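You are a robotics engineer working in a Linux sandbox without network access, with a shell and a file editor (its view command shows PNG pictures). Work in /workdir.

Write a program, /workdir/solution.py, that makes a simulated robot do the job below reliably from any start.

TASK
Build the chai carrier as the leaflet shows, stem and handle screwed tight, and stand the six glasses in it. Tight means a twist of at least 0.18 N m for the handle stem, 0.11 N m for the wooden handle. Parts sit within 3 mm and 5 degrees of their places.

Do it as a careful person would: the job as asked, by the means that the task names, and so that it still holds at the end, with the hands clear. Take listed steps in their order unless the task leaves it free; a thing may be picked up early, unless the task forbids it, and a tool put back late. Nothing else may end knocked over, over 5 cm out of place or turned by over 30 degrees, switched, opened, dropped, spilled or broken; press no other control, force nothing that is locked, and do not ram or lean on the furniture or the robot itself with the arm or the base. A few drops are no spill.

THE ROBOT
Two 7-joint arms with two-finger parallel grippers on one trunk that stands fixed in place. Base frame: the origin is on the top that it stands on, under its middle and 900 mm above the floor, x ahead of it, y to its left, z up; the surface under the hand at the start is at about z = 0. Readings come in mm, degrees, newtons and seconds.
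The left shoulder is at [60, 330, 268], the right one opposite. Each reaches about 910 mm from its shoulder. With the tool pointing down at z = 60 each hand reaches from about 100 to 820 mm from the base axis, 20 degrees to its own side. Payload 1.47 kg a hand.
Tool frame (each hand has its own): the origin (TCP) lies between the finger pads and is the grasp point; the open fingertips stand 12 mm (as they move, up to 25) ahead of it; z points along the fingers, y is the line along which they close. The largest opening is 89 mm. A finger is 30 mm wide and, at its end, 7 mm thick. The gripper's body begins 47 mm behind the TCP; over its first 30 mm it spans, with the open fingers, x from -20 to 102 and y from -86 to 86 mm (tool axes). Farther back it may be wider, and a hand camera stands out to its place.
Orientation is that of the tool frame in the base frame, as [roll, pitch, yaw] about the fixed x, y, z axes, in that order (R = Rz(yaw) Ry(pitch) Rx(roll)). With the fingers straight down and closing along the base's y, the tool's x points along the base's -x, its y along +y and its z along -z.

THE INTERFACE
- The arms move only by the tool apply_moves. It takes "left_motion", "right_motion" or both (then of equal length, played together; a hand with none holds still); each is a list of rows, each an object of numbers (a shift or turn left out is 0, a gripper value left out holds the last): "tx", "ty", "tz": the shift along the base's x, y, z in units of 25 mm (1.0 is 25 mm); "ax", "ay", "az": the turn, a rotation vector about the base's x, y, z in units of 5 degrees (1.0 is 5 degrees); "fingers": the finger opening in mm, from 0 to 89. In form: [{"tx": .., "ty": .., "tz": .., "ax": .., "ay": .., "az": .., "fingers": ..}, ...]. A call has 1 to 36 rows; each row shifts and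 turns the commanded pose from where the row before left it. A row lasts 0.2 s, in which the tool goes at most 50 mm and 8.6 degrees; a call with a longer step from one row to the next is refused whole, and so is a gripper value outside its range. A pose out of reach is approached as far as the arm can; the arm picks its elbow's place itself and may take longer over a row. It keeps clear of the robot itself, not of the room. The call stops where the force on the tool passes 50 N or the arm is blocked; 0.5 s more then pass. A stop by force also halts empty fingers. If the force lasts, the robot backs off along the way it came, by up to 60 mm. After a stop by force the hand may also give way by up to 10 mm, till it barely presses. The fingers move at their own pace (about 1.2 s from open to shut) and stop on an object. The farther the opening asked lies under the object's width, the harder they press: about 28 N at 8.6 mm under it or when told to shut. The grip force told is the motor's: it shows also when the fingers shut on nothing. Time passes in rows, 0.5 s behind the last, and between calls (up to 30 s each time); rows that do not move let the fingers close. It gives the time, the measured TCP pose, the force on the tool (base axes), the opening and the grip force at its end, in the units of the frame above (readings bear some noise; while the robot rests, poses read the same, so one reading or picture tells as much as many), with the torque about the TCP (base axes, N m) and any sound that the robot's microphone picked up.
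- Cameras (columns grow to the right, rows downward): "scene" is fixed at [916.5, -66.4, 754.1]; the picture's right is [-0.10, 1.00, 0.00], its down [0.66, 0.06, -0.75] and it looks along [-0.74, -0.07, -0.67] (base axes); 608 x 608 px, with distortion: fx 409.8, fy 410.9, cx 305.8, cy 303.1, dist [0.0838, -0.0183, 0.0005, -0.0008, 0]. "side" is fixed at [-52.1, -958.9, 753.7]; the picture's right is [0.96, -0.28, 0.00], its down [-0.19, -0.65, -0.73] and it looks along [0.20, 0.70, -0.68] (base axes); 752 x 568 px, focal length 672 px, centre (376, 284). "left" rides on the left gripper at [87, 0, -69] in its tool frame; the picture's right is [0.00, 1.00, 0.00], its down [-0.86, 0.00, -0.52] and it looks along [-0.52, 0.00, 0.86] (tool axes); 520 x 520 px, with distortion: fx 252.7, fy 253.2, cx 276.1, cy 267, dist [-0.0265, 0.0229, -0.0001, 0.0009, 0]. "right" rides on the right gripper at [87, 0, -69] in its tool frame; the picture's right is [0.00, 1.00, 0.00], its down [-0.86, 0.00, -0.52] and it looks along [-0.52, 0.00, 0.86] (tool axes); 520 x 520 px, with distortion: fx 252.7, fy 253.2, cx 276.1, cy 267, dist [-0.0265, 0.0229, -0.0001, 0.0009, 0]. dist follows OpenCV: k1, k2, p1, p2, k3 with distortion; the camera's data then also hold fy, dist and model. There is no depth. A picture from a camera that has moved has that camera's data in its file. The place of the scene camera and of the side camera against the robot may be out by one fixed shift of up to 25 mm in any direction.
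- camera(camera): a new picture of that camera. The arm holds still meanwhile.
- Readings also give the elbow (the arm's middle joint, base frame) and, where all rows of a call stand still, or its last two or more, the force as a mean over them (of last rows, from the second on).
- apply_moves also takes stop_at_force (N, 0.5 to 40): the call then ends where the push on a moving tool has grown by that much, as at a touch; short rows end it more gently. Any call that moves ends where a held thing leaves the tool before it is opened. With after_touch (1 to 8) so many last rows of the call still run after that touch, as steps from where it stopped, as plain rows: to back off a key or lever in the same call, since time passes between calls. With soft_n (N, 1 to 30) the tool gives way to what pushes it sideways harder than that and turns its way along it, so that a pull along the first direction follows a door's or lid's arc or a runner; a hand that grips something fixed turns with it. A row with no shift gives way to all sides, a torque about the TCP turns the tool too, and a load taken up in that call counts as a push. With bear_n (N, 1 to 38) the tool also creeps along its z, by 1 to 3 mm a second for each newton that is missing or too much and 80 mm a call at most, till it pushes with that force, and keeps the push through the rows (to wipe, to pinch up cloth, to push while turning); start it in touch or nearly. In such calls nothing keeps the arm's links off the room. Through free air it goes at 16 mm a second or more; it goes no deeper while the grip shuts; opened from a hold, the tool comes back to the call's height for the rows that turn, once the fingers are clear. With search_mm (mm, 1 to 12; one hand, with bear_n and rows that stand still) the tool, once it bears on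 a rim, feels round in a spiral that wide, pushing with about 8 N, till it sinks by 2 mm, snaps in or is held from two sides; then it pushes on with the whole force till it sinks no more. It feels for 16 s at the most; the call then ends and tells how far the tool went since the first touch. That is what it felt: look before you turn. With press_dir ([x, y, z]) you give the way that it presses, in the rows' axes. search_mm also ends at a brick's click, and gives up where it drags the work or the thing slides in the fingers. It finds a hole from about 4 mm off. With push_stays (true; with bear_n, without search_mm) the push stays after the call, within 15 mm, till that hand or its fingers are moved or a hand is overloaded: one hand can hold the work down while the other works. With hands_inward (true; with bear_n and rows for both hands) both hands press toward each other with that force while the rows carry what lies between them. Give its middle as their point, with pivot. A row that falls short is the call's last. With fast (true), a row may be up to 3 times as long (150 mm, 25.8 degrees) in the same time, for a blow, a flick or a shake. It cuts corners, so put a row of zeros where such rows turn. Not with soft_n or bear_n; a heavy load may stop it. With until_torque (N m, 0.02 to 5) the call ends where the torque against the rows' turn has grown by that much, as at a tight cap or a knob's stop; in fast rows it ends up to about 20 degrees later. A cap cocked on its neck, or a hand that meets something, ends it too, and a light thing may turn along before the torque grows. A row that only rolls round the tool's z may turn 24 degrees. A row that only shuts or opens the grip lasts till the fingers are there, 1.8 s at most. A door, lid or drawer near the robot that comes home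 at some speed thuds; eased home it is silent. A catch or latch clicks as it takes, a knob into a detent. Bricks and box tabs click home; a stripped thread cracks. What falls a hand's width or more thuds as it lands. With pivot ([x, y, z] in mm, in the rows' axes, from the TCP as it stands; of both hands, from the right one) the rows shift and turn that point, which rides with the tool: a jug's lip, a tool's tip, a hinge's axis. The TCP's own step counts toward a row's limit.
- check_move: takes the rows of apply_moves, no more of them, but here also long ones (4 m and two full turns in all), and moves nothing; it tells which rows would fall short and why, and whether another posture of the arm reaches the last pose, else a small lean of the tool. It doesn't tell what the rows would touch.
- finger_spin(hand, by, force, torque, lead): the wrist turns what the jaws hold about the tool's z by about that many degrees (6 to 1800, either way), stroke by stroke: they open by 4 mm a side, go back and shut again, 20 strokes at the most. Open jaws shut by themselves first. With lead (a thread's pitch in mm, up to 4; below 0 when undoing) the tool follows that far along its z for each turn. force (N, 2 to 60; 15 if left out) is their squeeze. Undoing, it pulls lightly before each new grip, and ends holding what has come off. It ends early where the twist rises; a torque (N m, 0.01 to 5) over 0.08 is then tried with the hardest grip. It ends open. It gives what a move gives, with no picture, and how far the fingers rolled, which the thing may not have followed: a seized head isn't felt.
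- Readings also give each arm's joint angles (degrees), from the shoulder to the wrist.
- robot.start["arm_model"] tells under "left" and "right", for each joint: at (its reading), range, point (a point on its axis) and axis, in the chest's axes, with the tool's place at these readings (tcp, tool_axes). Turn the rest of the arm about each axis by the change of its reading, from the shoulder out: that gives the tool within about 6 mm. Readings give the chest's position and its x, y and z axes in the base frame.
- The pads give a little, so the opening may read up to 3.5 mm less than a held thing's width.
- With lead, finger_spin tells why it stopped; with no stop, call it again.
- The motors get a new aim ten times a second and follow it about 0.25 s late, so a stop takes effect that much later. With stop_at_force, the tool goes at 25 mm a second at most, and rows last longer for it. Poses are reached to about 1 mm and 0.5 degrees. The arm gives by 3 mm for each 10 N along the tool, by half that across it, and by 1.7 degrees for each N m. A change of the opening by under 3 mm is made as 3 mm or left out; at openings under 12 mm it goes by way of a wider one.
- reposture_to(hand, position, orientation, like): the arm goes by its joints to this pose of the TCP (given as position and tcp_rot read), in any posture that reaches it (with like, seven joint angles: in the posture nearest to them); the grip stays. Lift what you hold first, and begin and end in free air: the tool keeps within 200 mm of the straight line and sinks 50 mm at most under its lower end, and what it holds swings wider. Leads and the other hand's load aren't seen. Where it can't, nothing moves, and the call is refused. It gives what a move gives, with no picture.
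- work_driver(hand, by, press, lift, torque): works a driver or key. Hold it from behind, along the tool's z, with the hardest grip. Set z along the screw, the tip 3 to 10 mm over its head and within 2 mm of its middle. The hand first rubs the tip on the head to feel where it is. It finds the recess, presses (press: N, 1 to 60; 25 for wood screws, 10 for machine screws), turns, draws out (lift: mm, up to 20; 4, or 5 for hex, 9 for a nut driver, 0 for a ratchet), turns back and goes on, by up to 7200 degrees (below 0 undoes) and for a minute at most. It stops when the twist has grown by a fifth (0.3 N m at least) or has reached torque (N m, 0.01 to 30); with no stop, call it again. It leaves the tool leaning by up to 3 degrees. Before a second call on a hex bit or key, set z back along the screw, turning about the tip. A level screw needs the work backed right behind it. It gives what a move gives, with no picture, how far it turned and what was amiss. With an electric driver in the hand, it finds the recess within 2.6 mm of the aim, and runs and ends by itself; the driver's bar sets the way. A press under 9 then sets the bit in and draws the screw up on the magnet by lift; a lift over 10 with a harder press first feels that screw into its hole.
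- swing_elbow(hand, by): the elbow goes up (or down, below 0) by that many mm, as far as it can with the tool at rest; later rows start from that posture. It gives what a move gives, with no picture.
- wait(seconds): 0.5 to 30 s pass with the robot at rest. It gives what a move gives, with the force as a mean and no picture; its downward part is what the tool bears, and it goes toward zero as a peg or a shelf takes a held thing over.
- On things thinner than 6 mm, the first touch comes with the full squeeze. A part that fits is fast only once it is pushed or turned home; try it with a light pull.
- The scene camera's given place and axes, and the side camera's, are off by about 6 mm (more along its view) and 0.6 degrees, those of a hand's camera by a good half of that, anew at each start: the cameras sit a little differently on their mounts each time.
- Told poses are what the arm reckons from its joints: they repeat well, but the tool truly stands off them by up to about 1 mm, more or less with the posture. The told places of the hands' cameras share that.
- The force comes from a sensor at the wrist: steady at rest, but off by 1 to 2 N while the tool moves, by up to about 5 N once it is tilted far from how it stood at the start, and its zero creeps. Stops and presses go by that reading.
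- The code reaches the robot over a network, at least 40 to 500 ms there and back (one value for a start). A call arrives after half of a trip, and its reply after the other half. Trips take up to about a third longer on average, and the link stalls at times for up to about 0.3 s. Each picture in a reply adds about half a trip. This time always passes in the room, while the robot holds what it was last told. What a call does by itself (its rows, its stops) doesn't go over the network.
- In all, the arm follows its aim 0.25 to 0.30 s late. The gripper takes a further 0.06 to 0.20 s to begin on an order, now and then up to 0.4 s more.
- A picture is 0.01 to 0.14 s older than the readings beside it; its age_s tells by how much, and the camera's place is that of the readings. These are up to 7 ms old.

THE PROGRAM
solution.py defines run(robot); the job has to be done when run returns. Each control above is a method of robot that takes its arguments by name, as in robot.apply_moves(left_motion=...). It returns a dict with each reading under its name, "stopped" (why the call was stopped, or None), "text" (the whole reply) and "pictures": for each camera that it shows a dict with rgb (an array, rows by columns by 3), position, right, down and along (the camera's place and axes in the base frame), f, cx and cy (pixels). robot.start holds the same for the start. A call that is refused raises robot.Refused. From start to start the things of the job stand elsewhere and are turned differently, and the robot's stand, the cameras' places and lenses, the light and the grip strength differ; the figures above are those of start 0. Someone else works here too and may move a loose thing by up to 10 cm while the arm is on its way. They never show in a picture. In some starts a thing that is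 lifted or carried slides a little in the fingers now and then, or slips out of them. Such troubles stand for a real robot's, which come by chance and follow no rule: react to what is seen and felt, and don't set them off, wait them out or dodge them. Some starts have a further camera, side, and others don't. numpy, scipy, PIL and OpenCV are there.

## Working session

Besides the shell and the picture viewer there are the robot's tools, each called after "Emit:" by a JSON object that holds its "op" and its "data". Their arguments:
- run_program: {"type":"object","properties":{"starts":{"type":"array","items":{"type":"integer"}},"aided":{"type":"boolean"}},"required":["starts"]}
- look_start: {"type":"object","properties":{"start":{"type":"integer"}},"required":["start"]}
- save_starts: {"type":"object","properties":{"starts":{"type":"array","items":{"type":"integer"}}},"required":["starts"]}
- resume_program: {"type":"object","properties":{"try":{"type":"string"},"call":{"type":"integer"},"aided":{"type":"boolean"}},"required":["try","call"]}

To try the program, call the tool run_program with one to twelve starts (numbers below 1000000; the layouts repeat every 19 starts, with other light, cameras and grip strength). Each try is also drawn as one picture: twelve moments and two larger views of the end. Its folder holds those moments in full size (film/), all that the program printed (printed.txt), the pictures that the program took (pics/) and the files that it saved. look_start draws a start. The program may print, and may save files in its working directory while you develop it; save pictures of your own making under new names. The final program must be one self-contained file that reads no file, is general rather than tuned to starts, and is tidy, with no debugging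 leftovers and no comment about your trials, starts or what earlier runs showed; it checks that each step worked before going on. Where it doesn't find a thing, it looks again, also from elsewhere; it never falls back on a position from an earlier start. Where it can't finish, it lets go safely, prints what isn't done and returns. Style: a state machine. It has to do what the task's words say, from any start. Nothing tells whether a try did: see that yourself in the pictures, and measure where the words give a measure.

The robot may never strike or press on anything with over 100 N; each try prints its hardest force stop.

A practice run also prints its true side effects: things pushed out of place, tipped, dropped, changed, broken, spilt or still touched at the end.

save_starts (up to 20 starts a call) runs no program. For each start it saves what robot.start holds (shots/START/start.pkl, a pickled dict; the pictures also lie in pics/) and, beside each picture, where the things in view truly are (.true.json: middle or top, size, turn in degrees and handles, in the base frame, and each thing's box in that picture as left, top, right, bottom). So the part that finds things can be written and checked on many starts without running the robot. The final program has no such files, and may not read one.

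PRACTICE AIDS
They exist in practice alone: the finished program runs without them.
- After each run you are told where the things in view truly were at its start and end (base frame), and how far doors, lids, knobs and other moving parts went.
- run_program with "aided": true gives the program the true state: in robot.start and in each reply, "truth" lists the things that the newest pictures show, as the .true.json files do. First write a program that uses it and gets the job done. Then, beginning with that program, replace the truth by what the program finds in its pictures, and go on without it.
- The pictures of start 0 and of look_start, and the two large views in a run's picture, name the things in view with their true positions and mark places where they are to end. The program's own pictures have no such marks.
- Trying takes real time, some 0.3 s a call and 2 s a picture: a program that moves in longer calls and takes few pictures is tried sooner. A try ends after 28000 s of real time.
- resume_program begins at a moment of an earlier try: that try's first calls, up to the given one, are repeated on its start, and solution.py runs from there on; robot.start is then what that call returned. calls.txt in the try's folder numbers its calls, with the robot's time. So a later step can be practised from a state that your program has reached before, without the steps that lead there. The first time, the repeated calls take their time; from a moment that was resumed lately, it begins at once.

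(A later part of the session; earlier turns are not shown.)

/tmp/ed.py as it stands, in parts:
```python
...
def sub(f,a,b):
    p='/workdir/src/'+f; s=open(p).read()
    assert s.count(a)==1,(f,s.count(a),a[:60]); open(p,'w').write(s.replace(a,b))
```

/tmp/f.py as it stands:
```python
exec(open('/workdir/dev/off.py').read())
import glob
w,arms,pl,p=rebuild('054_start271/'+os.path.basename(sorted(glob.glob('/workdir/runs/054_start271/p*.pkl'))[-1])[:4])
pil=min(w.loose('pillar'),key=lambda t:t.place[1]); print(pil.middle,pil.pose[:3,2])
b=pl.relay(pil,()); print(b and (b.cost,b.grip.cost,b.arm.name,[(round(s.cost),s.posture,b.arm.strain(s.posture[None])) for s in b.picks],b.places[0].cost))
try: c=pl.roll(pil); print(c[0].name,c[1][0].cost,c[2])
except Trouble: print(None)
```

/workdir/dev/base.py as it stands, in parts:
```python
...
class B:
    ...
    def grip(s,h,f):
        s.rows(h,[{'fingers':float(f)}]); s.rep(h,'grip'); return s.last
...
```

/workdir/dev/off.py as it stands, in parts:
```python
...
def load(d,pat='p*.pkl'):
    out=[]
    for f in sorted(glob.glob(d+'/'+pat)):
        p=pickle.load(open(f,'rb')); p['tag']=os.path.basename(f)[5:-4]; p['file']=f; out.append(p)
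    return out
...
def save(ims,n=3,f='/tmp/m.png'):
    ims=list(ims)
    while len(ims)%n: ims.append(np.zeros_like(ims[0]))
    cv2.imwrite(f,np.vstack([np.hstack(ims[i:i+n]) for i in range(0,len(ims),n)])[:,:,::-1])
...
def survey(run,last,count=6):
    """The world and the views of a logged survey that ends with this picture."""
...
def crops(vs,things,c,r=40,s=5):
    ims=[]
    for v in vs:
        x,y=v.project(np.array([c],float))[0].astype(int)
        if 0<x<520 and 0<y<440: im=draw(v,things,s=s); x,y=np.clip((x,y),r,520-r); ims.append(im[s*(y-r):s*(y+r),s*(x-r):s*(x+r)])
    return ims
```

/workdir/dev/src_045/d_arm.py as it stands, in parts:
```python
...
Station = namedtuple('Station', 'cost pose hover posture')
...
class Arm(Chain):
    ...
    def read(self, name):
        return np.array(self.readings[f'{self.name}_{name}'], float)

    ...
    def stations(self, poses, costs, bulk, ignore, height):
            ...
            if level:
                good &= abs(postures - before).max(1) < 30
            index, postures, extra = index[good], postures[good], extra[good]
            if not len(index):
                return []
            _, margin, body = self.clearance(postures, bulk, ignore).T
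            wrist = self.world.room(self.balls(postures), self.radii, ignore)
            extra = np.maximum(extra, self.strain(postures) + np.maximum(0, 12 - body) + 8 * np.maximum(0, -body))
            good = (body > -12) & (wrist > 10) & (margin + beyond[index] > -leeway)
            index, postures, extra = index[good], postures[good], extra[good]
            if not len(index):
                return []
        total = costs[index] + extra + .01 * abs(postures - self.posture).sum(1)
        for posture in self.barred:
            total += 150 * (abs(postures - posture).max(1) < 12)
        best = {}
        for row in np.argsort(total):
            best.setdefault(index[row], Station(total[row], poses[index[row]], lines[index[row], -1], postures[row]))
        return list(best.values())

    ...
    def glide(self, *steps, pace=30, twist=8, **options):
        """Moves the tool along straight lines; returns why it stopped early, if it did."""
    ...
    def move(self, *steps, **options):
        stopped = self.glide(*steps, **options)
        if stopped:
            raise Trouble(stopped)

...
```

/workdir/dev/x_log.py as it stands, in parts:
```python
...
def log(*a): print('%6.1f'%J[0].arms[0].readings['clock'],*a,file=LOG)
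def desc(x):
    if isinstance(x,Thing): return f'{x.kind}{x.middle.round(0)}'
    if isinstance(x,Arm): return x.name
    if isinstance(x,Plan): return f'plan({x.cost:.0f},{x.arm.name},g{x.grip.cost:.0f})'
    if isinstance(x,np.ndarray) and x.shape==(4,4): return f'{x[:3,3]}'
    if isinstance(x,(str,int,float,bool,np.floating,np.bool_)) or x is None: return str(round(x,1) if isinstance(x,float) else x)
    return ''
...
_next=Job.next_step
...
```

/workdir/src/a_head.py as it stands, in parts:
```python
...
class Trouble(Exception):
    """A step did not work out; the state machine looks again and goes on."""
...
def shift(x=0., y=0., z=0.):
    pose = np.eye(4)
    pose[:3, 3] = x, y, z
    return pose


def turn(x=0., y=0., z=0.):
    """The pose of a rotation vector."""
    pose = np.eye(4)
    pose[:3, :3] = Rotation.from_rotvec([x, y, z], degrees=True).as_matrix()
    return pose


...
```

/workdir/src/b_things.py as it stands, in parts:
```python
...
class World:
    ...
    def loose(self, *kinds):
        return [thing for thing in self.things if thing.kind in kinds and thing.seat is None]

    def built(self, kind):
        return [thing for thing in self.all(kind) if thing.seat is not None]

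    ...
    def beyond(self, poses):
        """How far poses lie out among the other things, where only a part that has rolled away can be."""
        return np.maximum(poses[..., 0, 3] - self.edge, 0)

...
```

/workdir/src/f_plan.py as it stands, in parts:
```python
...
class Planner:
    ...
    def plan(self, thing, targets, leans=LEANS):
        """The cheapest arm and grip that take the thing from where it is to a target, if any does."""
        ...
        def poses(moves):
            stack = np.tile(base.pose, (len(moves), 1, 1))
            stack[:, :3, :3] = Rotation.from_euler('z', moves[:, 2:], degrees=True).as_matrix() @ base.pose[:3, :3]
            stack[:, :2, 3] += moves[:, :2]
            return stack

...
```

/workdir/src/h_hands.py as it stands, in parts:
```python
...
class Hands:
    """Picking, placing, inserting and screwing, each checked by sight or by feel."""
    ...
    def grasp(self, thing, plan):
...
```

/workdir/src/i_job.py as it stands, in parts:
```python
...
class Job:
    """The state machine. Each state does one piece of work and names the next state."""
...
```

```bash
cd /workdir; export OMP_NUM_THREADS=1 OPENBLAS_NUM_THREADS=1; python - <<'E'
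exec(open('/tmp/ed.py').read())
sub('d_arm.py','''            good = (body > -12) & (wrist > 10) & (margin + beyond[index] > -leeway)
''','''            good = (body > -12) & (wrist > 10) & (margin + beyond[index] > -leeway) & (postures[:, 5] > 0)
''')
sub('d_arm.py','''        total = costs[index] + extra + .01 * abs(postures - self.posture).sum(1)
        for posture in self.barred:
            total += 150 * (abs(postures - posture).max(1) < 12)
        best = {}
        for row in np.argsort(total):
            best.setdefault(index[row], Station(total[row], poses[index[row]], lines[index[row], -1], postures[row]))
''','''        failures = sum((abs(postures - posture).max(1) < 12 for posture in self.barred), np.zeros(len(index)))
        total = costs[index] + extra + 150 * failures + .01 * abs(postures - self.posture).sum(1)
        best = {}
        for row in sorted(np.flatnonzero(failures < 2), key=total.item):
            best.setdefault(index[row], Station(total[row], poses[index[row]], lines[index[row], -1], postures[row]))
''')
E
python /tmp/f.py
cat > dev/x_pdrop.py <<'E'
# ---- fault injection: lets pillars fall in their lift; stops at the rack
_pick=Hands.pick; DROPS={}
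def _p(s,thing,plan):
    a=plan.arm
    if not DROPS:
        rng=DROPS['rng']=np.random.default_rng(int(abs(a.robot.start['left_position'][0]*977+a.robot.start['left_position'][1]*131+a.robot.start['right_position'][0]*53)))
        DROPS.update(at=sorted(rng.choice(4,2,replace=False)),n=0)
    rng=DROPS['rng']; n=DROPS['n']; ok=thing.kind=='pillar' and thing.upright
    DROPS['n']+=ok
    if not ok or n not in DROPS['at']: return _pick(s,thing,plan)
    s.grasp(thing,plan); thing.seat=None; h=rng.uniform(25,80)
    a.move(shift(z=20)@a.aim,pace=6); a.move(shift(*rng.normal(size=2)*2,h-20)@a.aim)
    v=turn(z=rng.uniform(0,360))[:3,0]*6; p=a.aim[:3,3]; before=a.aim
    a.glide(shift(*p)@turn(*v)@shift(*-p)@a.aim); log('DROP',desc(thing),'h %.0f'%h); a.load=None; a.glide(a.grip.opening); a.glide(shift(z=60)@before)
    raise Trouble('injected drop')
Hands.pick=_p
def _n(s):
    if s.arms[0].readings['clock']>1300 or len(s.world.built('pillar'))==4: return None
    return _next(s)
Job.next_step=_n
E
./build.sh dev/x_log.py dev/x_pdrop.py
```

```text
[ 391.9 -324.1   16.7] [-0.8  0.5 -0.4]
False
right -6.178057223497457 [-0.5 -0.9 -0. ]
1906 solution.py
```

Emit:
{"op": "run_program", "data": {"starts": [273,274,275,276,277,278,279,280], "aided": true}}

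```text
start 273: the program ran to its end; ended at 1265 s after 719 calls; force stops 0; side effects: none; picture: runs/055_start273/film.png
truly, at the start (base frame, mm): carrier base middle [304.0, -204.0, 39.0], turned -90.0 degrees; glass rack middle [253.0, -496.0, 23.0], turned -89.0 degrees; brass pillar middle [429.0, -380.0, 36.0], turned 90.0 degrees; brass pillar middle [429.0, -420.0, 36.0], turned 90.0 degrees; brass pillar middle [429.0, -460.0, 36.0], turned 90.0 degrees; brass pillar middle [429.0, -500.0, 36.0], turned 90.0 degrees; chai glass middle [376.0, 26.0, 43.0], turned 98.0 degrees; chai glass middle [116.0, -120.0, 43.0], turned -78.0 degrees; chai glass middle [126.0, -10.0, 43.0], turned 55.0 degrees; chai glass middle [249.0, 268.0, 43.0], turned 177.0 degrees; chai glass middle [332.0, 161.0, 43.0], turned -165.0 degrees; chai glass middle [257.0, 49.0, 43.0], turned 62.0 degrees; handle stem middle [21.0, -158.0, 13.0], turned 122.0 degrees; wooden handle middle [429.0, -552.0, 32.0], turned 0.0 degrees; leaflet middle [579.0, -73.0, 133.0], turned -82.0 degrees; spray bottle trigger middle [767.0, -94.0, 225.0], turned to -0.0 degrees (shut 0.0, open 20.0)
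truly, at the end (base frame, mm): carrier base middle [304.0, -205.0, 39.0], turned -90.0 degrees; glass rack middle [207.0, -491.0, 23.0], turned -97.0 degrees; brass pillar middle [376.0, -323.0, 36.0], turned 161.0 degrees; brass pillar middle [566.0, -307.0, 7.0], turned 45.0 degrees; brass pillar middle [376.0, -87.0, 36.0], turned 47.0 degrees; brass pillar middle [843.0, -605.0, 7.0], turned -17.0 degrees; chai glass middle [376.0, 26.0, 43.0], turned 98.0 degrees; chai glass middle [116.0, -120.0, 43.0], turned -78.0 degrees; chai glass middle [126.0, -10.0, 43.0], turned 55.0 degrees; chai glass middle [249.0, 268.0, 43.0], turned 177.0 degrees; chai glass middle [332.0, 161.0, 43.0], turned -165.0 degrees; chai glass middle [257.0, 49.0, 43.0], turned 62.0 degrees; handle stem middle [140.0, 104.0, 45.0], turned 51.0 degrees; wooden handle middle [429.0, -552.0, 32.0], turned 0.0 degrees; plate rest middle [259.0, -498.0, 10.0], turned -88.0 degrees; parts board middle [429.0, -470.0, 12.0], turned -90.0 degrees
truly, parts that move: spray bottle trigger turns from 0 (shut) to 20 (open) degrees: -0 at the start, -0 to -0 on the way, -0 at the end
Not done: pillar (2), rack (1), stem (1), glass (6), handle (1), tightening the stem, tightening the handle
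Last troubles: the rack met something on its way down; the rack met something on its way down; the rack met something on its way down
troubles 10

start 274: the program ran to its end; ended at 1325 s after 590 calls; force stops 0; side effects: none; picture: runs/055_start274/film.png
truly, at the start (base frame, mm): carrier base middle [262.0, -197.0, 39.0], turned -91.0 degrees; glass rack middle [225.0, -536.0, 23.0], turned -110.0 degrees; brass pillar middle [429.0, -380.0, 36.0], turned 90.0 degrees; brass pillar middle [429.0, -420.0, 36.0], turned 90.0 degrees; brass pillar middle [429.0, -460.0, 36.0], turned 90.0 degrees; brass pillar middle [429.0, -500.0, 36.0], turned 90.0 degrees; chai glass middle [175.0, 13.0, 43.0], turned -138.0 degrees; chai glass middle [304.0, 78.0, 43.0], turned -4.0 degrees; chai glass middle [422.0, -223.0, 43.0], turned -162.0 degrees; chai glass middle [349.0, -11.0, 43.0], turned 175.0 degrees; chai glass middle [414.0, 116.0, 43.0], turned 106.0 degrees; chai glass middle [366.0, 257.0, 43.0], turned 54.0 degrees; handle stem middle [206.0, 193.0, 13.0], turned -179.0 degrees; wooden handle middle [429.0, -552.0, 32.0], turned 0.0 degrees; leaflet middle [594.0, -58.0, 133.0], turned -92.0 degrees; parts board middle [429.0, -470.0, 12.0], turned -90.0 degrees
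truly, at the end (base frame, mm): carrier base middle [285.0, -198.0, 39.0], turned -90.0 degrees; glass rack middle [225.0, -536.0, 23.0], turned -110.0 degrees; brass pillar middle [412.0, -420.0, 23.0], turned 170.0 degrees; brass pillar middle [429.0, -420.0, 36.0], turned 90.0 degrees; brass pillar middle [429.0, -460.0, 36.0], turned 90.0 degrees; brass pillar middle [429.0, -500.0, 36.0], turned 90.0 degrees; chai glass middle [175.0, 13.0, 43.0], turned -138.0 degrees; chai glass middle [304.0, 78.0, 43.0], turned -4.0 degrees; chai glass middle [422.0, -223.0, 43.0], turned -162.0 degrees; chai glass middle [349.0, -11.0, 43.0], turned 175.0 degrees; chai glass middle [414.0, 116.0, 43.0], turned 106.0 degrees; chai glass middle [366.0, 257.0, 43.0], turned 54.0 degrees; handle stem middle [108.0, -89.0, 45.0], turned -52.0 degrees; wooden handle middle [429.0, -552.0, 32.0], turned 0.0 degrees; parts board middle [429.0, -470.0, 12.0], turned -90.0 degrees; watering can middle [650.0, -420.0, 105.0], turned 160.0 degrees
truly, parts that move: spray bottle trigger turns from 0 (shut) to 20 (open) degrees: -0 at the start, -0 to -0 on the way, -0 at the end
Not done: pillar (4), rack (1), stem (1), glass (6), handle (1), tightening the stem, tightening the handle
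Last troubles: the pillar is not where it was; the pillar is not where it was; the pillar is not where it was
troubles 10

start 275: the program ran to its end; ended at 1309 s after 736 calls; force stops 0; side effects: none; picture: runs/055_start275/film.png
truly, at the start (base frame, mm): carrier base middle [258.0, -252.0, 39.0], turned 179.0 degrees; glass rack middle [221.0, -543.0, 23.0], turned -100.0 degrees; brass pillar middle [429.0, -380.0, 36.0], turned 90.0 degrees; brass pillar middle [429.0, -420.0, 36.0], turned 90.0 degrees; brass pillar middle [429.0, -460.0, 36.0], turned 90.0 degrees; brass pillar middle [429.0, -500.0, 36.0], turned 90.0 degrees; chai glass middle [132.0, 160.0, 43.0], turned 144.0 degrees; chai glass middle [306.0, -88.0, 43.0], turned -178.0 degrees; chai glass middle [389.0, 22.0, 43.0], turned 69.0 degrees; chai glass middle [254.0, 70.0, 43.0], turned 167.0 degrees; chai glass middle [406.0, 233.0, 43.0], turned 172.0 degrees; chai glass middle [108.0, -1.0, 43.0], turned 133.0 degrees; handle stem middle [213.0, -114.0, 13.0], turned -14.0 degrees; wooden handle middle [429.0, -552.0, 32.0], turned 0.0 degrees; leaflet middle [578.0, -67.0, 133.0], turned -94.0 degrees; parts board middle [429.0, -470.0, 12.0], turned -90.0 degrees
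truly, at the end (base frame, mm): carrier base middle [293.0, -252.0, 39.0], turned -160.0 degrees; glass rack middle [221.0, -543.0, 23.0], turned -100.0 degrees; brass pillar middle [380.0, -144.0, 36.0], turned 118.0 degrees; brass pillar middle [207.0, -360.0, 36.0], turned -133.0 degrees; brass pillar middle [536.0, -564.0, 7.0], turned 125.0 degrees; brass pillar middle [429.0, -280.0, 36.0], turned 109.0 degrees; chai glass middle [132.0, 160.0, 43.0], turned 144.0 degrees; chai glass middle [306.0, -88.0, 43.0], turned -178.0 degrees; chai glass middle [389.0, 22.0, 43.0], turned 69.0 degrees; chai glass middle [254.0, 70.0, 43.0], turned 167.0 degrees; chai glass middle [406.0, 233.0, 43.0], turned 172.0 degrees; chai glass middle [201.0, -31.0, 43.0], turned 162.0 degrees; handle stem middle [352.0, 135.0, 45.0], turned 46.0 degrees; wooden handle middle [429.0, -552.0, 32.0], turned 0.0 degrees; plate rest middle [221.0, -543.0, 10.0], turned -100.0 degrees; leaflet middle [578.0, -67.0, 133.0], turned -94.0 degrees
truly, parts that move: spray bottle trigger turns from 0 (shut) to 20 (open) degrees: -0 at the start, -0 to -0 on the way, -0 at the end
troubles 2

start 276: the program ran to its end; ended at 1278 s after 658 calls; force stops 0; side effects: none; picture: runs/055_start276/film.png
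truly, at the start (base frame, mm): carrier base middle [245.0, -251.0, 39.0], turned -89.0 degrees; glass rack middle [153.0, -533.0, 23.0], turned -87.0 degrees; brass pillar middle [379.0, -430.0, 36.0], turned 90.0 degrees; brass pillar middle [379.0, -470.0, 36.0], turned 90.0 degrees; brass pillar middle [379.0, -510.0, 36.0], turned 90.0 degrees; brass pillar middle [379.0, -550.0, 36.0], turned 90.0 degrees; chai glass middle [232.0, 11.0, 43.0], turned -42.0 degrees; chai glass middle [317.0, 198.0, 43.0], turned 148.0 degrees; chai glass middle [335.0, -54.0, 43.0], turned 69.0 degrees; chai glass middle [327.0, 75.0, 43.0], turned 12.0 degrees; chai glass middle [16.0, -144.0, 43.0], turned 111.0 degrees; chai glass middle [108.0, 115.0, 43.0], turned -52.0 degrees; handle stem middle [174.0, 214.0, 13.0], turned -34.0 degrees; wooden handle middle [379.0, -602.0, 32.0], turned 0.0 degrees; leaflet middle [544.0, -35.0, 133.0], turned -87.0 degrees; spray bottle trigger middle [718.0, -144.0, 225.0], turned to -0.0 degrees (shut 0.0, open 20.0)
truly, at the end (base frame, mm): carrier base middle [294.0, -214.0, 39.0], turned -99.0 degrees; glass rack middle [88.0, -537.0, 23.0], turned -87.0 degrees; brass pillar middle [107.0, -397.0, 7.0], turned 168.0 degrees; brass pillar middle [348.0, -342.0, 36.0], turned 49.0 degrees; brass pillar middle [241.0, -87.0, 36.0], turned -163.0 degrees; brass pillar middle [413.0, -603.0, 12.0], turned -125.0 degrees; chai glass middle [232.0, 11.0, 43.0], turned -42.0 degrees; chai glass middle [317.0, 198.0, 43.0], turned 148.0 degrees; chai glass middle [335.0, -54.0, 43.0], turned 69.0 degrees; chai glass middle [126.0, -76.0, 43.0], turned -57.0 degrees; chai glass middle [16.0, -144.0, 43.0], turned 111.0 degrees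; chai glass middle [108.0, 115.0, 43.0], turned -52.0 degrees; handle stem middle [337.0, 73.0, 45.0], turned 170.0 degrees; wooden handle middle [368.0, -603.0, 32.0], turned -98.0 degrees; leaflet middle [544.0, -35.0, 133.0], turned -87.0 degrees; spray bottle trigger middle [718.0, -144.0, 225.0], turned to -0.0 degrees (shut 0.0, open 20.0)
truly, parts that move: spray bottle trigger turns from 0 (shut) to 20 (open) degrees: -0 at the start, -0 to -0 on the way, -0 at the end
Not done: pillar (2), rack (1), stem (1), glass (6), handle (1), tightening the stem, tightening the handle
Last troubles: no finger reaches the pillar; the pillar is not where it was; no finger reaches the pillar
troubles 10

start 277: the program ran to its end; ended at 782 s after 420 calls; force stops 0; side effects: none; picture: runs/055_start277/film.png
truly, at the start (base frame, mm): carrier base middle [262.0, -207.0, 39.0], turned -89.0 degrees; glass rack middle [236.0, -521.0, 23.0], turned -90.0 degrees; brass pillar middle [429.0, -380.0, 36.0], turned 90.0 degrees; brass pillar middle [429.0, -420.0, 36.0], turned 90.0 degrees; brass pillar middle [429.0, -460.0, 36.0], turned 90.0 degrees; brass pillar middle [429.0, -500.0, 36.0], turned 90.0 degrees; chai glass middle [100.0, 39.0, 43.0], turned 76.0 degrees; chai glass middle [404.0, -88.0, 43.0], turned -4.0 degrees; chai glass middle [279.0, 63.0, 43.0], turned 40.0 degrees; chai glass middle [414.0, 196.0, 43.0], turned -113.0 degrees; chai glass middle [381.0, 89.0, 43.0], turned 178.0 degrees; chai glass middle [248.0, 211.0, 43.0], turned 69.0 degrees; handle stem middle [122.0, 129.0, 13.0], turned -174.0 degrees; wooden handle middle [429.0, -552.0, 32.0], turned 0.0 degrees; leaflet middle [602.0, -66.0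, 133.0], turned -88.0 degrees; parts board middle [429.0, -470.0, 12.0], turned -90.0 degrees
truly, at the end (base frame, mm): carrier base middle [285.0, -195.0, 39.0], turned -89.0 degrees; glass rack middle [236.0, -521.0, 23.0], turned -90.0 degrees; brass pillar middle [360.0, -310.0, 36.0], turned 172.0 degrees; brass pillar middle [210.0, -79.0, 36.0], turned 54.0 degrees; brass pillar middle [216.0, -315.0, 36.0], turned -138.0 degrees; brass pillar middle [354.0, -75.0, 36.0], turned -147.0 degrees; chai glass middle [100.0, 39.0, 43.0], turned 76.0 degrees; chai glass middle [404.0, -88.0, 43.0], turned -4.0 degrees; chai glass middle [110.0, -77.0, 43.0], turned -2.0 degrees; chai glass middle [414.0, 196.0, 43.0], turned -113.0 degrees; chai glass middle [381.0, 89.0, 43.0], turned 178.0 degrees; chai glass middle [248.0, 211.0, 43.0], turned 69.0 degrees; handle stem middle [184.0, 0.0, 45.0], turned 69.0 degrees; wooden handle middle [429.0, -552.0, 32.0], turned 0.0 degrees; leaflet middle [602.0, -66.0, 133.0], turned -88.0 degrees; spray bottle middle [780.0, -60.0, 135.0], turned 70.0 degrees
troubles 5

start 278: the program ran to its end; ended at 1309 s after 673 calls; force stops 0; side effects: none; picture: runs/055_start278/film.png
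truly, at the start (base frame, mm): carrier base middle [274.0, -200.0, 39.0], turned -90.0 degrees; glass rack middle [268.0, -524.0, 23.0], turned -79.0 degrees; brass pillar middle [429.0, -380.0, 36.0], turned 90.0 degrees; brass pillar middle [429.0, -420.0, 36.0], turned 90.0 degrees; brass pillar middle [429.0, -460.0, 36.0], turned 90.0 degrees; brass pillar middle [429.0, -500.0, 36.0], turned 90.0 degrees; chai glass middle [313.0, 267.0, 43.0], turned -5.0 degrees; chai glass middle [80.0, -85.0, 43.0], turned -47.0 degrees; chai glass middle [224.0, 102.0, 43.0], turned -76.0 degrees; chai glass middle [422.0, -269.0, 43.0], turned 34.0 degrees; chai glass middle [355.0, 33.0, 43.0], turned -130.0 degrees; chai glass middle [141.0, 61.0, 43.0], turned -80.0 degrees; handle stem middle [148.0, -223.0, 13.0], turned -125.0 degrees; wooden handle middle [429.0, -552.0, 32.0], turned 0.0 degrees; leaflet middle [592.0, -50.0, 133.0], turned -89.0 degrees; plate rest middle [268.0, -524.0, 10.0], turned -79.0 degrees
truly, at the end (base frame, mm): carrier base middle [273.0, -200.0, 39.0], turned -90.0 degrees; glass rack middle [203.0, -536.0, 23.0], turned -79.0 degrees; brass pillar middle [576.0, -280.0, 7.0], turned -134.0 degrees; brass pillar middle [204.0, -311.0, 46.0], turned -84.0 degrees; brass pillar middle [344.0, -318.0, 36.0], turned -1.0 degrees; brass pillar middle [345.0, -83.0, 36.0], turned 162.0 degrees; chai glass middle [313.0, 267.0, 43.0], turned -5.0 degrees; chai glass middle [80.0, -85.0, 43.0], turned -47.0 degrees; chai glass middle [224.0, 102.0, 43.0], turned -76.0 degrees; chai glass middle [422.0, -269.0, 43.0], turned 34.0 degrees; chai glass middle [355.0, 33.0, 43.0], turned -130.0 degrees; chai glass middle [141.0, 61.0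, 43.0], turned -80.0 degrees; handle stem middle [260.0, 3.0, 45.0], turned -66.0 degrees; wooden handle middle [428.0, -552.0, 32.0], turned 1.0 degrees
truly, parts that move: spray bottle trigger turns from 0 (shut) to 20 (open) degrees: -0 at the start, -0 to -0 on the way, -0 at the end
troubles 9

start 279: the program ran to its end; ended at 587 s after 276 calls; force stops 0; side effects: none; picture: runs/055_start279/film.png
truly, at the start (base frame, mm): carrier base middle [198.0, -91.0, 39.0], turned -65.0 degrees; glass rack middle [263.0, -414.0, 23.0], turned -97.0 degrees; brass pillar middle [429.0, -280.0, 36.0], turned 90.0 degrees; brass pillar middle [429.0, -320.0, 36.0], turned 90.0 degrees; brass pillar middle [429.0, -360.0, 36.0], turned 90.0 degrees; brass pillar middle [429.0, -400.0, 36.0], turned 90.0 degrees; chai glass middle [389.0, -177.0, 43.0], turned 141.0 degrees; chai glass middle [314.0, 132.0, 43.0], turned -155.0 degrees; chai glass middle [411.0, 124.0, 43.0], turned -156.0 degrees; chai glass middle [341.0, 226.0, 43.0], turned -139.0 degrees; chai glass middle [96.0, 208.0, 43.0], turned 163.0 degrees; chai glass middle [195.0, 206.0, 43.0], turned 127.0 degrees; handle stem middle [394.0, -51.0, 13.0], turned 120.0 degrees; wooden handle middle [429.0, -452.0, 32.0], turned 0.0 degrees; leaflet middle [610.0, 55.0, 133.0], turned -91.0 degrees; parts board middle [429.0, -370.0, 12.0], turned -90.0 degrees
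truly, at the end (base frame, mm): carrier base middle [211.0, -91.0, 39.0], turned -76.0 degrees; glass rack middle [263.0, -414.0, 23.0], turned -97.0 degrees; brass pillar middle [171.0, -223.0, 36.0], turned -75.0 degrees; brass pillar middle [310.0, -187.0, 36.0], turned -152.0 degrees; brass pillar middle [251.0, 41.0, 36.0], turned 104.0 degrees; brass pillar middle [111.0, 5.0, 36.0], turned -37.0 degrees; chai glass middle [389.0, -177.0, 43.0], turned 141.0 degrees; chai glass middle [314.0, 132.0, 43.0], turned -155.0 degrees; chai glass middle [411.0, 124.0, 43.0], turned -156.0 degrees; chai glass middle [341.0, 226.0, 43.0], turned -139.0 degrees; chai glass middle [96.0, 208.0, 43.0], turned 163.0 degrees; chai glass middle [195.0, 206.0, 43.0], turned 127.0 degrees; handle stem middle [411.0, -30.0, 45.0], turned 150.0 degrees; wooden handle middle [429.0, -452.0, 32.0], turned 0.0 degrees
truly, parts that move: spray bottle trigger turns from 0 (shut) to 20 (open) degrees: -0 at the start, -0 to -0 on the way, -0 at the end
troubles 2

start 280: the program ran to its end; ended at 1307 s after 543 calls; force stops 0; side effects: none; picture: runs/055_start280/film.png
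truly, at the start (base frame, mm): carrier base middle [276.0, -99.0, 39.0], turned -92.0 degrees; glass rack middle [262.0, -394.0, 23.0], turned -98.0 degrees; brass pillar middle [429.0, -280.0, 36.0], turned 90.0 degrees; brass pillar middle [429.0, -320.0, 36.0], turned 90.0 degrees; brass pillar middle [429.0, -360.0, 36.0], turned 90.0 degrees; brass pillar middle [429.0, -400.0, 36.0], turned 90.0 degrees; chai glass middle [333.0, 246.0, 43.0], turned 14.0 degrees; chai glass middle [193.0, 105.0, 43.0], turned 94.0 degrees; chai glass middle [406.0, 115.0, 43.0], turned -90.0 degrees; chai glass middle [420.0, -127.0, 43.0], turned 14.0 degrees; chai glass middle [422.0, 255.0, 43.0], turned 99.0 degrees; chai glass middle [109.0, 84.0, 43.0], turned -90.0 degrees; handle stem middle [113.0, -85.0, 13.0], turned -94.0 degrees; wooden handle middle [429.0, -452.0, 32.0], turned 0.0 degrees; watering can middle [650.0, -320.0, 105.0], turned 160.0 degrees; leaflet middle [593.0, 65.0, 133.0], turned -87.0 degrees
truly, at the end (base frame, mm): carrier base middle [276.0, -99.0, 39.0], turned -92.0 degrees; glass rack middle [262.0, -394.0, 23.0], turned -98.0 degrees; brass pillar middle [199.0, -215.0, 36.0], turned 134.0 degrees; brass pillar middle [525.0, -333.0, 7.0], turned 8.0 degrees; brass pillar middle [343.0, -220.0, 36.0], turned 115.0 degrees; brass pillar middle [352.0, 16.0, 36.0], turned 137.0 degrees; chai glass middle [333.0, 246.0, 43.0], turned 14.0 degrees; chai glass middle [193.0, 105.0, 43.0], turned 94.0 degrees; chai glass middle [406.0, 115.0, 43.0], turned -90.0 degrees; chai glass middle [420.0, -127.0, 43.0], turned 14.0 degrees; chai glass middle [422.0, 255.0, 43.0], turned 99.0 degrees; chai glass middle [109.0, 84.0, 43.0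], turned -90.0 degrees; handle stem middle [275.0, 166.0, 45.0], turned -86.0 degrees; wooden handle middle [428.0, -452.0, 32.0], turned 0.0 degrees
truly, parts that move: spray bottle trigger turns from 0 (shut) to 20 (open) degrees: -0 at the start, -0 to -0 on the way, -0 at the end
troubles 8
```

```bash
cd /workdir; for s in 273 274 275; do echo == $s; grep "TROUBLE\|EVENT\|SLID\|set_aside\|roll_out\|DROP\|transfer\|put_back" runs/055_start$s/log.txt | grep -v picture | cut -c1-110 | awk '{k=$2$3$4$5$6$7$8; if(c[k]++<2) print}' | head -30; done
```

```text
== 273
  60.9 set_aside stem[  22. -158.   13.]
  60.9 transfer stem[  22. -158.   13.] plan(110,right,g15)
 108.5 set_aside stem[200. -15.  13.]
 108.5 transfer stem[200. -15.  13.] plan(43,right,g0)
 183.6 DROP pillar[ 431. -421.   36.] h 41
 185.9 TROUBLE in fit_part : injected drop
 342.8 DROP pillar[ 430. -500.   36.] h 57
 345.1 TROUBLE in fit_part : injected drop
 431.0 transfer rack[ 255. -497.   23.] plan(-4,right,g0)
 457.1 TROUBLE in lower : the rack met something on its way down
 457.1 put_back right
 466.1   lowered 16.2 SLID [-0.1  0.1] F [-0.1  0.1 -0.7]
 554.8 TROUBLE in fit_part : no loose pillar was found
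 646.1 TROUBLE in fit_part : no loose pillar was found
 737.7 transfer rack[ 257. -498.   23.] plan(-7,right,g0)
 762.7 TROUBLE in lower : the rack met something on its way down
 762.7 put_back right
 771.5   lowered 18.3 SLID [-0.3 -0. ] F [-0.1  0.6 -0.9]
 858.2 transfer rack[ 259. -499.   23.] plan(-9,right,g0)
 984.8 transfer rack[ 260. -500.   23.] plan(-12,right,g0)
1020.2   lowered 18.5 SLID [0.4 0.1] F [-0.4  0.6 -0.7]
1109.7 transfer rack[ 263. -501.   23.] plan(-15,right,g0)
1145.5   lowered 19.5 SLID [ 0.2 -0.1] F [ 0.2  0.6 -0.6]
1233.2 transfer rack[ 264. -502.   23.] plan(-17,right,g0)
== 274
 118.7 set_aside stem[205. 191.  13.]
 118.7 transfer stem[205. 191.  13.] plan(72,left,g8)
 163.2 set_aside stem[200. 135.  13.]
 163.2 transfer stem[200. 135.  13.] plan(44,left,g0)
 232.3 DROP pillar[ 429. -381.   36.] h 25
 235.1 TROUBLE in fit_part : injected drop
 314.3 TROUBLE in grasp : the pillar is not where it was
 384.6 TROUBLE in grasp : the pillar is not where it was
== 275
 109.6 set_aside stem[ 213. -114.   13.]
 109.6 transfer stem[ 213. -114.   13.] plan(76,left,g0)
 145.7 set_aside stem[245. 180.  13.]
 145.7 transfer stem[245. 180.  13.] plan(39,left,g0)
 243.7 DROP pillar[ 430. -420.   36.] h 57
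 246.3 TROUBLE in fit_part : injected drop
 316.5 DROP pillar[ 430. -461.   36.] h 67
 319.0 TROUBLE in fit_part : injected drop
 518.1 set_aside stem[ 152. -104.   45.] 
 518.1 transfer stem[ 152. -104.   45.] plan(31,left,g0)
 558.4 set_aside glass[107.  -1.  42.] 
 558.4 transfer glass[107.  -1.  42.] plan(25,left,g0)
 588.2 set_aside glass[185. -30.  42.] 
 588.2 transfer glass[185. -30.  42.] plan(22,left,g0)
 619.0 set_aside glass[140.  15.  42.] 
 619.0 transfer glass[140.  15.  42.] plan(24,left,g0)
 649.7 set_aside glass[125. -45.  42.] 
 649.7 transfer glass[125. -45.  42.] plan(21,left,g0)
 678.1 set_aside glass[185. -30.  42.] 
 678.1 transfer glass[185. -30.  42.] plan(22,left,g0)
 707.4 set_aside glass[140.  45.  42.] 
 707.4 transfer glass[140.  45.  42.] plan(22,left,g0)
 764.8 set_aside glass[140.  30.  42.] 
 764.8 transfer glass[140.  30.  42.] plan(22,left,g0)
 793.9 set_aside glass[155. -30.  42.] 
 793.9 transfer glass[155. -30.  42.] plan(22,left,g0)
 821.8 set_aside glass[140.  30.  42.] 
 821.8 transfer glass[140.  30.  42.] plan(23,left,g0)
 850.7 transfer glass[185. -30.  42.] plan(21,left,g0)
 878.5 transfer glass[140.  30.  42.] plan(22,left,g0)
```

```bash
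cd /workdir; awk '$1>431 && $1<470' runs/055_start273/moves.txt | cut -c1-175; awk '$1>431 && $1<470' runs/055_start273/log.txt | cut -c1-150
```

```text
 439.7 apply_moves right 1 {} [ 230.4 -110.8  379.9] w 59.5 F [-0.2  0.1  0.3] T [-0.02, -0.04, 0.01] q [  43.8  -28.7   -0.7  117.9    9.9  101.8 -135.8]  
 441.4 reposture_to right 0 {} [ 337.2 -305.2  273.5] w 59.5 F [-0.2  0.2  0.5] T [-0.03, -0.03, 0.0] q [   1.7  -35.    -0.9  139.8    5.    80.8 -134.4]  
 443.9 reposture_to right 0 {} [ 254.8 -496.6  169.9] w 59.5 F [0.  0.4 0.4] T [-0.06, 0.0, 0.01] q [ -40.8  -41.2    0.4  161.6    0.1   59.8 -132.2]  
 445.9 apply_moves right 5 {} [ 254.4 -496.    76.1] w 59.5 F [0.1 0.7 0.7] T [-0.11, 0.01, 0.0] q [ -39.8  -26.6   -0.8  170.4   -0.8   36.5 -131.4]  
 448.3 apply_moves right 9 {'stop_at_force': 7} [ 254.9 -496.2   33.5] w 59.5 F [0.  0.3 0.4] T [-0.05, 0.0, 0.01] q [ -39.3  -15.1   -1.3  171.8   -1.2   23.5 -131.1]  
 449.7 apply_moves right 1 {} [ 254.5 -496.    33.5] w 41.6 F [-0.5  0.8  0.4] T [-0.08, -0.02, 0.0] q [ -39.4  -15.2   -1.3  171.9   -1.2   23.5 -131.1]  
 451.4 apply_moves right 5 {} [ 255.4 -495.8   53.9] w 41.6 F [-0.3  0.3 -1. ] T [-0.05, -0.04, 0.0] q [ -39.1  -20.9   -1.4  171.4   -1.3   29.7 -130.9]  
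 452.9 apply_moves right 4 {} [ 254.5 -496.   169.5] w 41.6 F [-0.2  0.1 -1.1] T [-0.02, -0.02, 0.0] q [ -40.9  -41.4    0.5  161.7    0.2   59.9 -132.2]  
 454.4 reposture_to right 0 {} [ 200.6 -500.3  171.3] w 41.6 F [ 3.2 -4.7 -0.1] T [-0.06, 0.01, 0.04] q [ -17.8  -59.6  -30.5  165.3  -27.2   72.2 -117.2]  
 456.0 apply_moves right 4 {} [ 199.3 -498.6   82. ] w 42.4 F [ 1.1 -0.5  0.1] T [0.05, 0.09, -0.07] q [ -20.   -46.6  -40.8  174.6  -37.3   51.  -116.3]  
 457.1 apply_moves right 5 {'stop_at_force': 3} [ 199.8 -498.2   78.1] w 42.4 F [ 0.  -0.1 -0.9] T [-0.05, -0.04, 0.0] q [ -19.9  -45.4  -41.1  174.8  -37.6   49.8 -116.2] sto
 459.7 apply_moves right 10 {} [ 200.1 -498.1  170.3] w 42.4 F [ 0.8  0.3 -1.7] T [-0.21, -0.09, -0.06] q [ -17.7  -59.8  -30.4  165.6  -27.2   72.4 -116.8]  
 461.2 reposture_to right 0 {} [ 255.3 -496.2  169.8] w 42.4 F [-0.2  0.6 -0.6] T [-0.09, -0.03, 0.0] q [ -41.   -41.3    0.6  161.6    0.5   59.8 -132.2]  
 462.7 apply_moves right 4 {} [ 255.  -495.7   80.8] w 42.4 F [-0.3  0.2 -1.3] T [-0.02, -0.04, 0.0] q [ -39.9  -27.8   -0.5  170.2   -0.4   37.7 -131.4]  
 464.3 apply_moves right 5 {'stop_at_force': 3} [ 254.8 -496.2   57.7] w 42.4 F [-0.1  0.7 -0.9] T [-0.1, -0.02, 0.01] q [ -39.7  -22.    -0.9  171.3   -0.7   30.9 -131.4]  
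 466.1 apply_moves right 15 {'stop_at_force': 3} [ 254.8 -496.1   49.7] w 42.4 F [-0.1  0.1 -0.7] T [0.0, 0.0, 0.0] q [ -39.6  -19.9   -1.1  171.6   -0.8   28.4 -131.3] stoppe
 467.9 apply_moves right 4 {} [ 254.6 -495.8   73.5] w 59.5 F [-0.4  0.7 -0.1] T [-0.1, -0.04, 0.0] q [ -39.4  -26.2   -1.3  170.7   -1.    35.6 -131.1]  
 469.3 apply_moves right 4 {} [ 254.4 -495.8  170.5] w 59.5 F [-0.2  0.6  0.3] T [-0.09, -0.03, 0.01] q [ -39.7  -41.7   -0.7  161.8   -0.6   60.  -131.3]  
 443.9   picture 48 grasp
 443.9   follow rack[ 255. -497.   23.] moved [0.  0.5] true-est [-1.9  0.1  0. ] yaw -89.0 est 91.5 tilt 0 score 0.67 seen 0.94
 449.7   grasped w 41.6 hold [ 0.1  0.  13.5] F [-0.5  0.8  0.4] q [ -39.4  -15.2   -1.3  171.9   -1.2   23.5 -131.1]
 457.1 TROUBLE in lower : the rack met something on its way down
 457.1 recover
 457.1 put_back right
 466.1   lowered 16.2 SLID [-0.1  0.1] F [-0.1  0.1 -0.7]
```

```bash
cd /workdir; export OMP_NUM_THREADS=1 OPENBLAS_NUM_THREADS=1; awk '$1>300 && $1<316' runs/055_start274/log.txt | cut -c1-330; cat > /tmp/f.py <<'E'
exec(open('/workdir/dev/off.py').read())
fs=sorted(glob.glob('/workdir/runs/055_start274/p*grasp.pkl')); f=[f for f in fs if pickle.load(open(f,'rb'))['clock']>310][0]; k=int(os.path.basename(f)[1:4]); print(k)
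w,e,vs=survey('055_start274',k,7)
save(crops(vs,w.loose('pillar'),(420,-430,20),45,4),4)
E
python /tmp/f.py
```

```text
 314.3   picture 24 grasp
 314.3   follow pillar[ 428. -422.   36.] LOST score -0.08 seen 1.00
 314.3 TROUBLE in grasp : the pillar is not where it was
 314.3 recover
24
```

View /tmp/m.png

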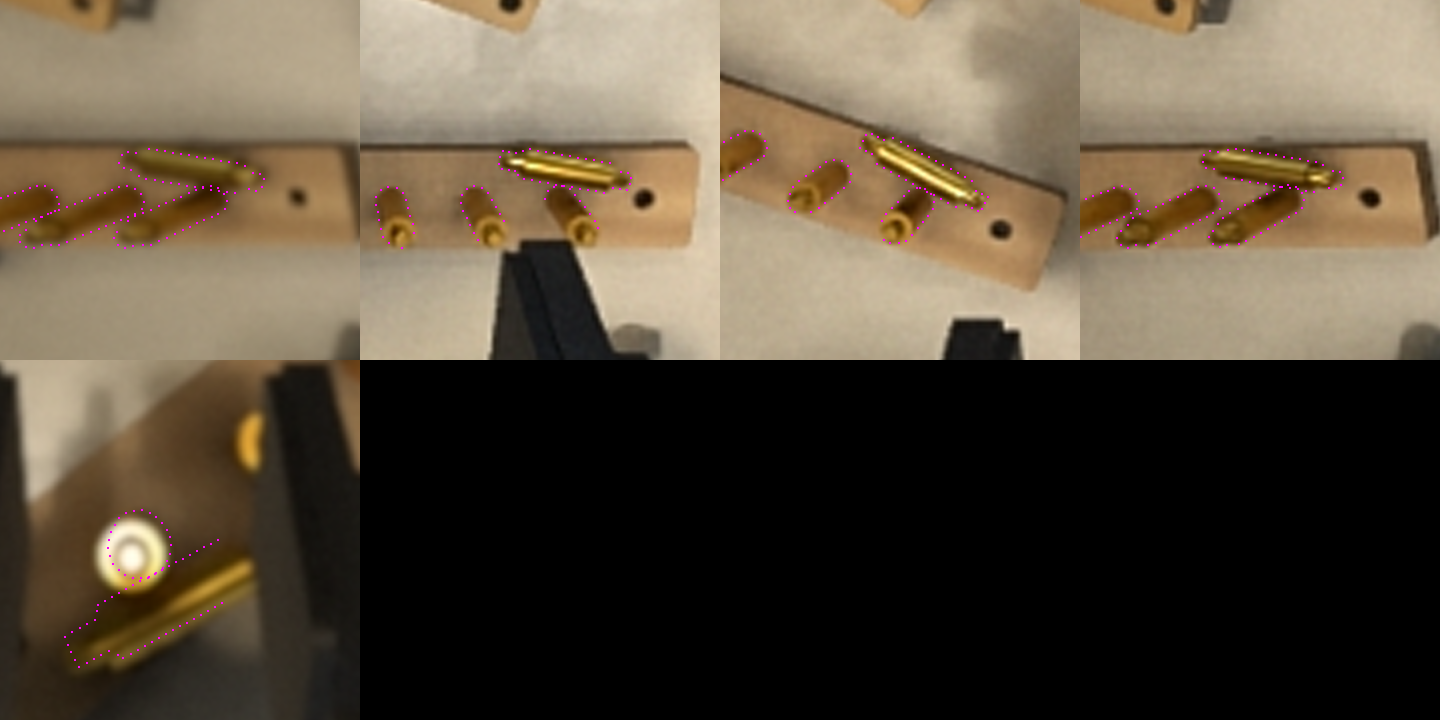

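```bash
cd /workdir; for s in 276 277 278 280; do echo == $s; grep "TROUBLE\|EVENT\|SLID\|set_aside\|roll_out\|DROP\|transfer rack\|put_back" runs/055_start$s/log.txt | grep -v "picture\|injected" | sed -n '/DROP/,$p' | cut -c1-100 | awk '{k=$2$3$4$5$6$7$8; if(c[k]++<1) print}' | head -16; done
```

```text
== 276
 252.4 DROP pillar[ 380. -428.   36.] h 26
 387.5 DROP pillar[ 379. -549.   36.] h 73
 474.5 transfer rack[ 154. -532.   23.] plan(39,right,g0)
 595.5 transfer rack[ 132. -534.   23.] plan(-8,right,g12)
 715.5 set_aside pillar[ 423. -541.   17.]
 715.5 roll_out pillar[ 423. -541.   17.]
 784.1 TROUBLE in grasp : stopped in row 1 (right hand): the force on the tool changed by as much as
 834.0 set_aside pillar[ 113. -391.   20.]
 834.0 roll_out pillar[ 113. -391.   20.]
 834.0 TROUBLE in roll_out : no finger reaches the pillar
 883.6 set_aside pillar[ 113. -392.   20.]
 883.6 roll_out pillar[ 113. -392.   20.]
 899.4 TROUBLE in roll_out : the hand is stopped on its way down to the pillar
 938.3 set_aside pillar[ 113. -393.   20.]
 938.3 roll_out pillar[ 113. -393.   20.]
1036.4 set_aside pillar[ 418. -558.   17.]
== 277
 498.8 DROP pillar[ 430. -421.   36.] h 65
 604.3 DROP pillar[ 430. -461.   36.] h 71
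== 278
 173.1 DROP pillar[ 427. -381.   36.] h 30
 292.5 DROP pillar[ 427. -420.   36.] h 55
 385.4 transfer rack[ 267. -525.   23.] plan(-37,right,g0)
 641.9   EVENT apply_moves stopped in row 5 (right hand): the held thing left the tool; the commande
 641.9 TROUBLE in lower : the pillar has left the fingers
 731.1 TROUBLE in fit_part : no loose pillar was found
== 280
 212.8 DROP pillar[ 429. -280.   36.] h 61
 295.7 DROP pillar[ 429. -319.   36.] h 76
 448.6   EVENT apply_moves stopped in row 2 (right hand): the held thing left the tool; the commande
 448.6 TROUBLE in lower : the pillar has left the fingers
 656.5 TROUBLE in grasp : the hand is stopped on its way down to the pillar
 711.0 set_aside pillar[ 534. -330.    7.]
 711.0 roll_out pillar[ 534. -330.    7.]
 765.2 set_aside pillar[ 510. -333.    7.]
 765.2 roll_out pillar[ 510. -333.    7.]
 770.0 TROUBLE in roll_out : the pillar is not where it was
 818.6 set_aside pillar[ 531. -326.    7.]
 818.6 roll_out pillar[ 531. -326.    7.]
 870.6 set_aside pillar[ 507. -335.    7.]
 870.6 roll_out pillar[ 507. -335.    7.]
 977.6 set_aside pillar[ 529. -328.    7.]
 977.6 roll_out pillar[ 529. -328.    7.]
```

```bash
cd /workdir; grep "TROUBLE" runs/055_start277/log.txt | cut -c1-120; for a in "278 615 645" "280 425 450"; do set -- $a; echo == $1; awk -v a=$2 -v b=$3 '$1>a && $1<b' runs/055_start$1/log.txt | grep -v "picture\|parts" | cut -c1-130; awk -v b=$3 '$1>b-12 && $1<b' runs/055_start$1/moves.txt | sed 's/ T \[.*q \[[^]]*\]//' | cut -c1-150; done
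```

```text
 138.7 TROUBLE in grasp : the fingers have no proper grip on the stem
 285.2 TROUBLE in transfer : stopped in row 4 (left hand): the held thing left the tool; the commanded pose is now the m
 356.2 TROUBLE in transfer : stopped in row 5 (left hand): the held thing left the tool; the commanded pose is now the m
 501.0 TROUBLE in fit_part : injected drop
 606.8 TROUBLE in fit_part : injected drop
== 278
 618.9   grasped w 14.1 hold [17.2  0.  49.8] F [0.3 0.3 0.6] q [ -34.2   30.1   -5.3  118.7   78.4   45.2 -134.8]
 638.5   follow base[ 271. -201.   39.] moved [1.1 0.3] true-est [ 0.9  1.  -0. ] yaw -90.0 est 89.9 tilt 0 score 0.78 seen 0.47
 641.9   EVENT apply_moves stopped in row 5 (right hand): the held thing left the tool; the commanded pose is now the measured one
 641.9 TROUBLE in lower : the pillar has left the fingers
 641.9 recover
 635.1 reposture_to right 0 {} [ 459.6 -484.3  344.4] w 14.1 F [ 0.2  0.  -0.6]  
 637.0 reposture_to right 0 {} [ 355.6 -460.   348.7] w 14.1 F [ 0.2  0.  -0.4]  
 638.5 reposture_to right 0 {} [ 218.6 -330.8  179.6] w 14.1 F [ 0.2  0.  -0.2]  
 640.5 apply_moves right 4 {} [ 223.9 -322.   111. ] w 14.1 F [ 0.2  0.1 -0.5]  
 641.9 apply_moves right 5 {'stop_at_force': 3} [ 223.8 -322.7   90.9] w 0.0 F [0.3 0.  0.2] stopped in row 5 (right hand): the held thing left the to
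 643.8 apply_moves right 4 {} [ 223.5 -322.3  114.5] w 9.9 F [ 0.2  0.1 -0.1]  
== 280
 425.7   follow pillar[ 436. -244.   20.] moved [3.3 3.1] true-est [-0.1 -0.  -3.1] yaw -149.0 est 84.3 tilt 117 score 0.65 seen 1
 433.4   grasped w 13.3 hold [10.8  0.  60.8] F [0.2 1.  1. ] q [   4.5    4.1   -1.9  147.    49.1   35.2 -124.1]
 442.4   follow base[276. -99.  39.] moved [-0.8  0.1] true-est [ 0.9 -0.3 -0. ] yaw -92.0 est 88.1 tilt 0 score 0.74 seen 0.29
 448.6   EVENT apply_moves stopped in row 2 (right hand): the held thing left the tool; the commanded pose is now the measured one
 448.6 TROUBLE in lower : the pillar has left the fingers
 448.6 recover
 440.1 reposture_to right 0 {} [ 315.2 -185.7  172.3] w 13.3 F [ 0.2  0.1 -0.5]  
 442.4 reposture_to right 0 {} [ 218.1 -204.3  180. ] w 13.3 F [ 0.7 -0.2  0. ]  
 445.5 apply_moves right 3 {} [ 213.3 -196.7  122.4] w 13.3 F [0.5 0.  0.1]  
 447.4 apply_moves right 5 {'stop_at_force': 3} [ 213.1 -196.5   98. ] w 13.3 F [ 0.1 -0.1 -0.1]  
 448.6 apply_moves right 15 {'stop_at_force': 3} [ 213.4 -196.5   94.5] w 0.0 F [0.2 0.2 0.5] stopped in row 2 (right hand): the held thing left the t
```

```bash
cd /workdir; awk '$1>385' runs/055_start278/log.txt | grep "  parts\|grasp p" | sed 's/rack\[[^]]*\]//; s/glass\[[^]]*\]//g; s/handle\[[^]]*\]//; s/stem\[[^]]*\]//' | cut -c1-190 | head -9; awk '$1>700 && $1<772' runs/055_start280/log.txt | grep -v "parts\|picture" | cut -c1-140;  awk '$1>725 && $1<766' runs/055_start280/moves.txt | sed 's/ T \[.*q \[[^]]*\]//' | cut -c1-150 | grep -v reposture
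```

```text
 385.4   parts False base[ 274. -200.   39.]    pillar[ 559. -571.    7.]_ pillar[ 427. -501.   36.] pillar[ 428. -460.   36.]      
 460.8   parts False base[ 274. -200.   39.]    pillar[ 559. -571.    7.]_ pillar[ 427. -460.   36.] pillar[ 428. -500.   36.]      
 511.3   parts False base[ 274. -200.   39.]    pillar[ 427. -500.   36.] pillar[ 559. -571.    7.]_ pillar[ 427. -460.   36.]      
 511.3 grasp pillar[ 427. -460.   36.] plan(26,right,g0)
 560.5 grasp pillar[ 427. -500.   36.] plan(21,right,g0)
 594.4 grasp pillar[ 559. -571.    7.] plan(39,right,g0)
 683.7   parts False base[ 272. -200.   39.] pillar[345. -82.  36.]* pillar[ 344. -318.   36.]* pillar[ 200. -318.   36.]*         
 731.1   parts False base[ 272. -200.   39.] pillar[344. -82.  36.]* pillar[ 344. -318.   36.]* pillar[ 200. -318.   36.]*         
 780.6   parts False base[ 272. -200.   39.] pillar[344. -82.  36.]* pillar[ 344. -318.   36.]* pillar[ 200. -318.   36.]*         
 711.0   follow base[277. -99.  39.] moved [-1.3  0.5] true-est [ 0.1 -0.1 -0. ] yaw -92.0 est 87.9 tilt 0 score 0.63 seen 1.00
 711.0 clear_site
 711.0 fit_part
 711.0 set_aside pillar[ 534. -330.    7.]
 711.0 roll_out pillar[ 534. -330.    7.]
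 729.6   follow pillar[ 534. -330.    7.] moved [-0.4 -0.6] true-est [ 0.5 -0.8  0. ] yaw 8.0 est -81.7 tilt 90 score 0.83 seen 1.00
 765.2 fit_part
 765.2 set_aside pillar[ 510. -333.    7.]
 765.2 roll_out pillar[ 510. -333.    7.]
 770.0   follow pillar[ 510. -333.    7.] LOST score 0.00 seen 1.00
 770.0 TROUBLE in roll_out : the pillar is not where it was
 770.0 recover
 770.0 survey
 742.5 apply_moves right 10 {'stop_at_force': 5} [ 535.9 -330.7   78.4] w 0.0 F [-0.1  0.1  0.6]  
 744.8 apply_moves right 6 {'stop_at_force': 7} [ 536.2 -330.2   47.7] w 0.0 F [0.1 0.2 0.5]  
 746.7 apply_moves right 7 {'stop_at_force': 3} [ 536.2 -331.    40.7] w 0.0 F [-0.2  0.   0.8] stopped in row 5 (right hand): the force on the tool c
 748.0 apply_moves right 1 {'stop_at_force': 5} [ 536.4 -331.    40.7] w 0.0 F [-0.6  0.   3. ]  
 751.5 apply_moves right 12 {'stop_at_force': 12} [ 488.7 -336.9   39.7] w 0.0 F [0.2 0.2 0.7]  
 765.2 apply_moves right 21 {'stop_at_force': 5} [ 488.8 -335.4  340.4] w 0.0 F [-0.1  0.1  0.7]  
```

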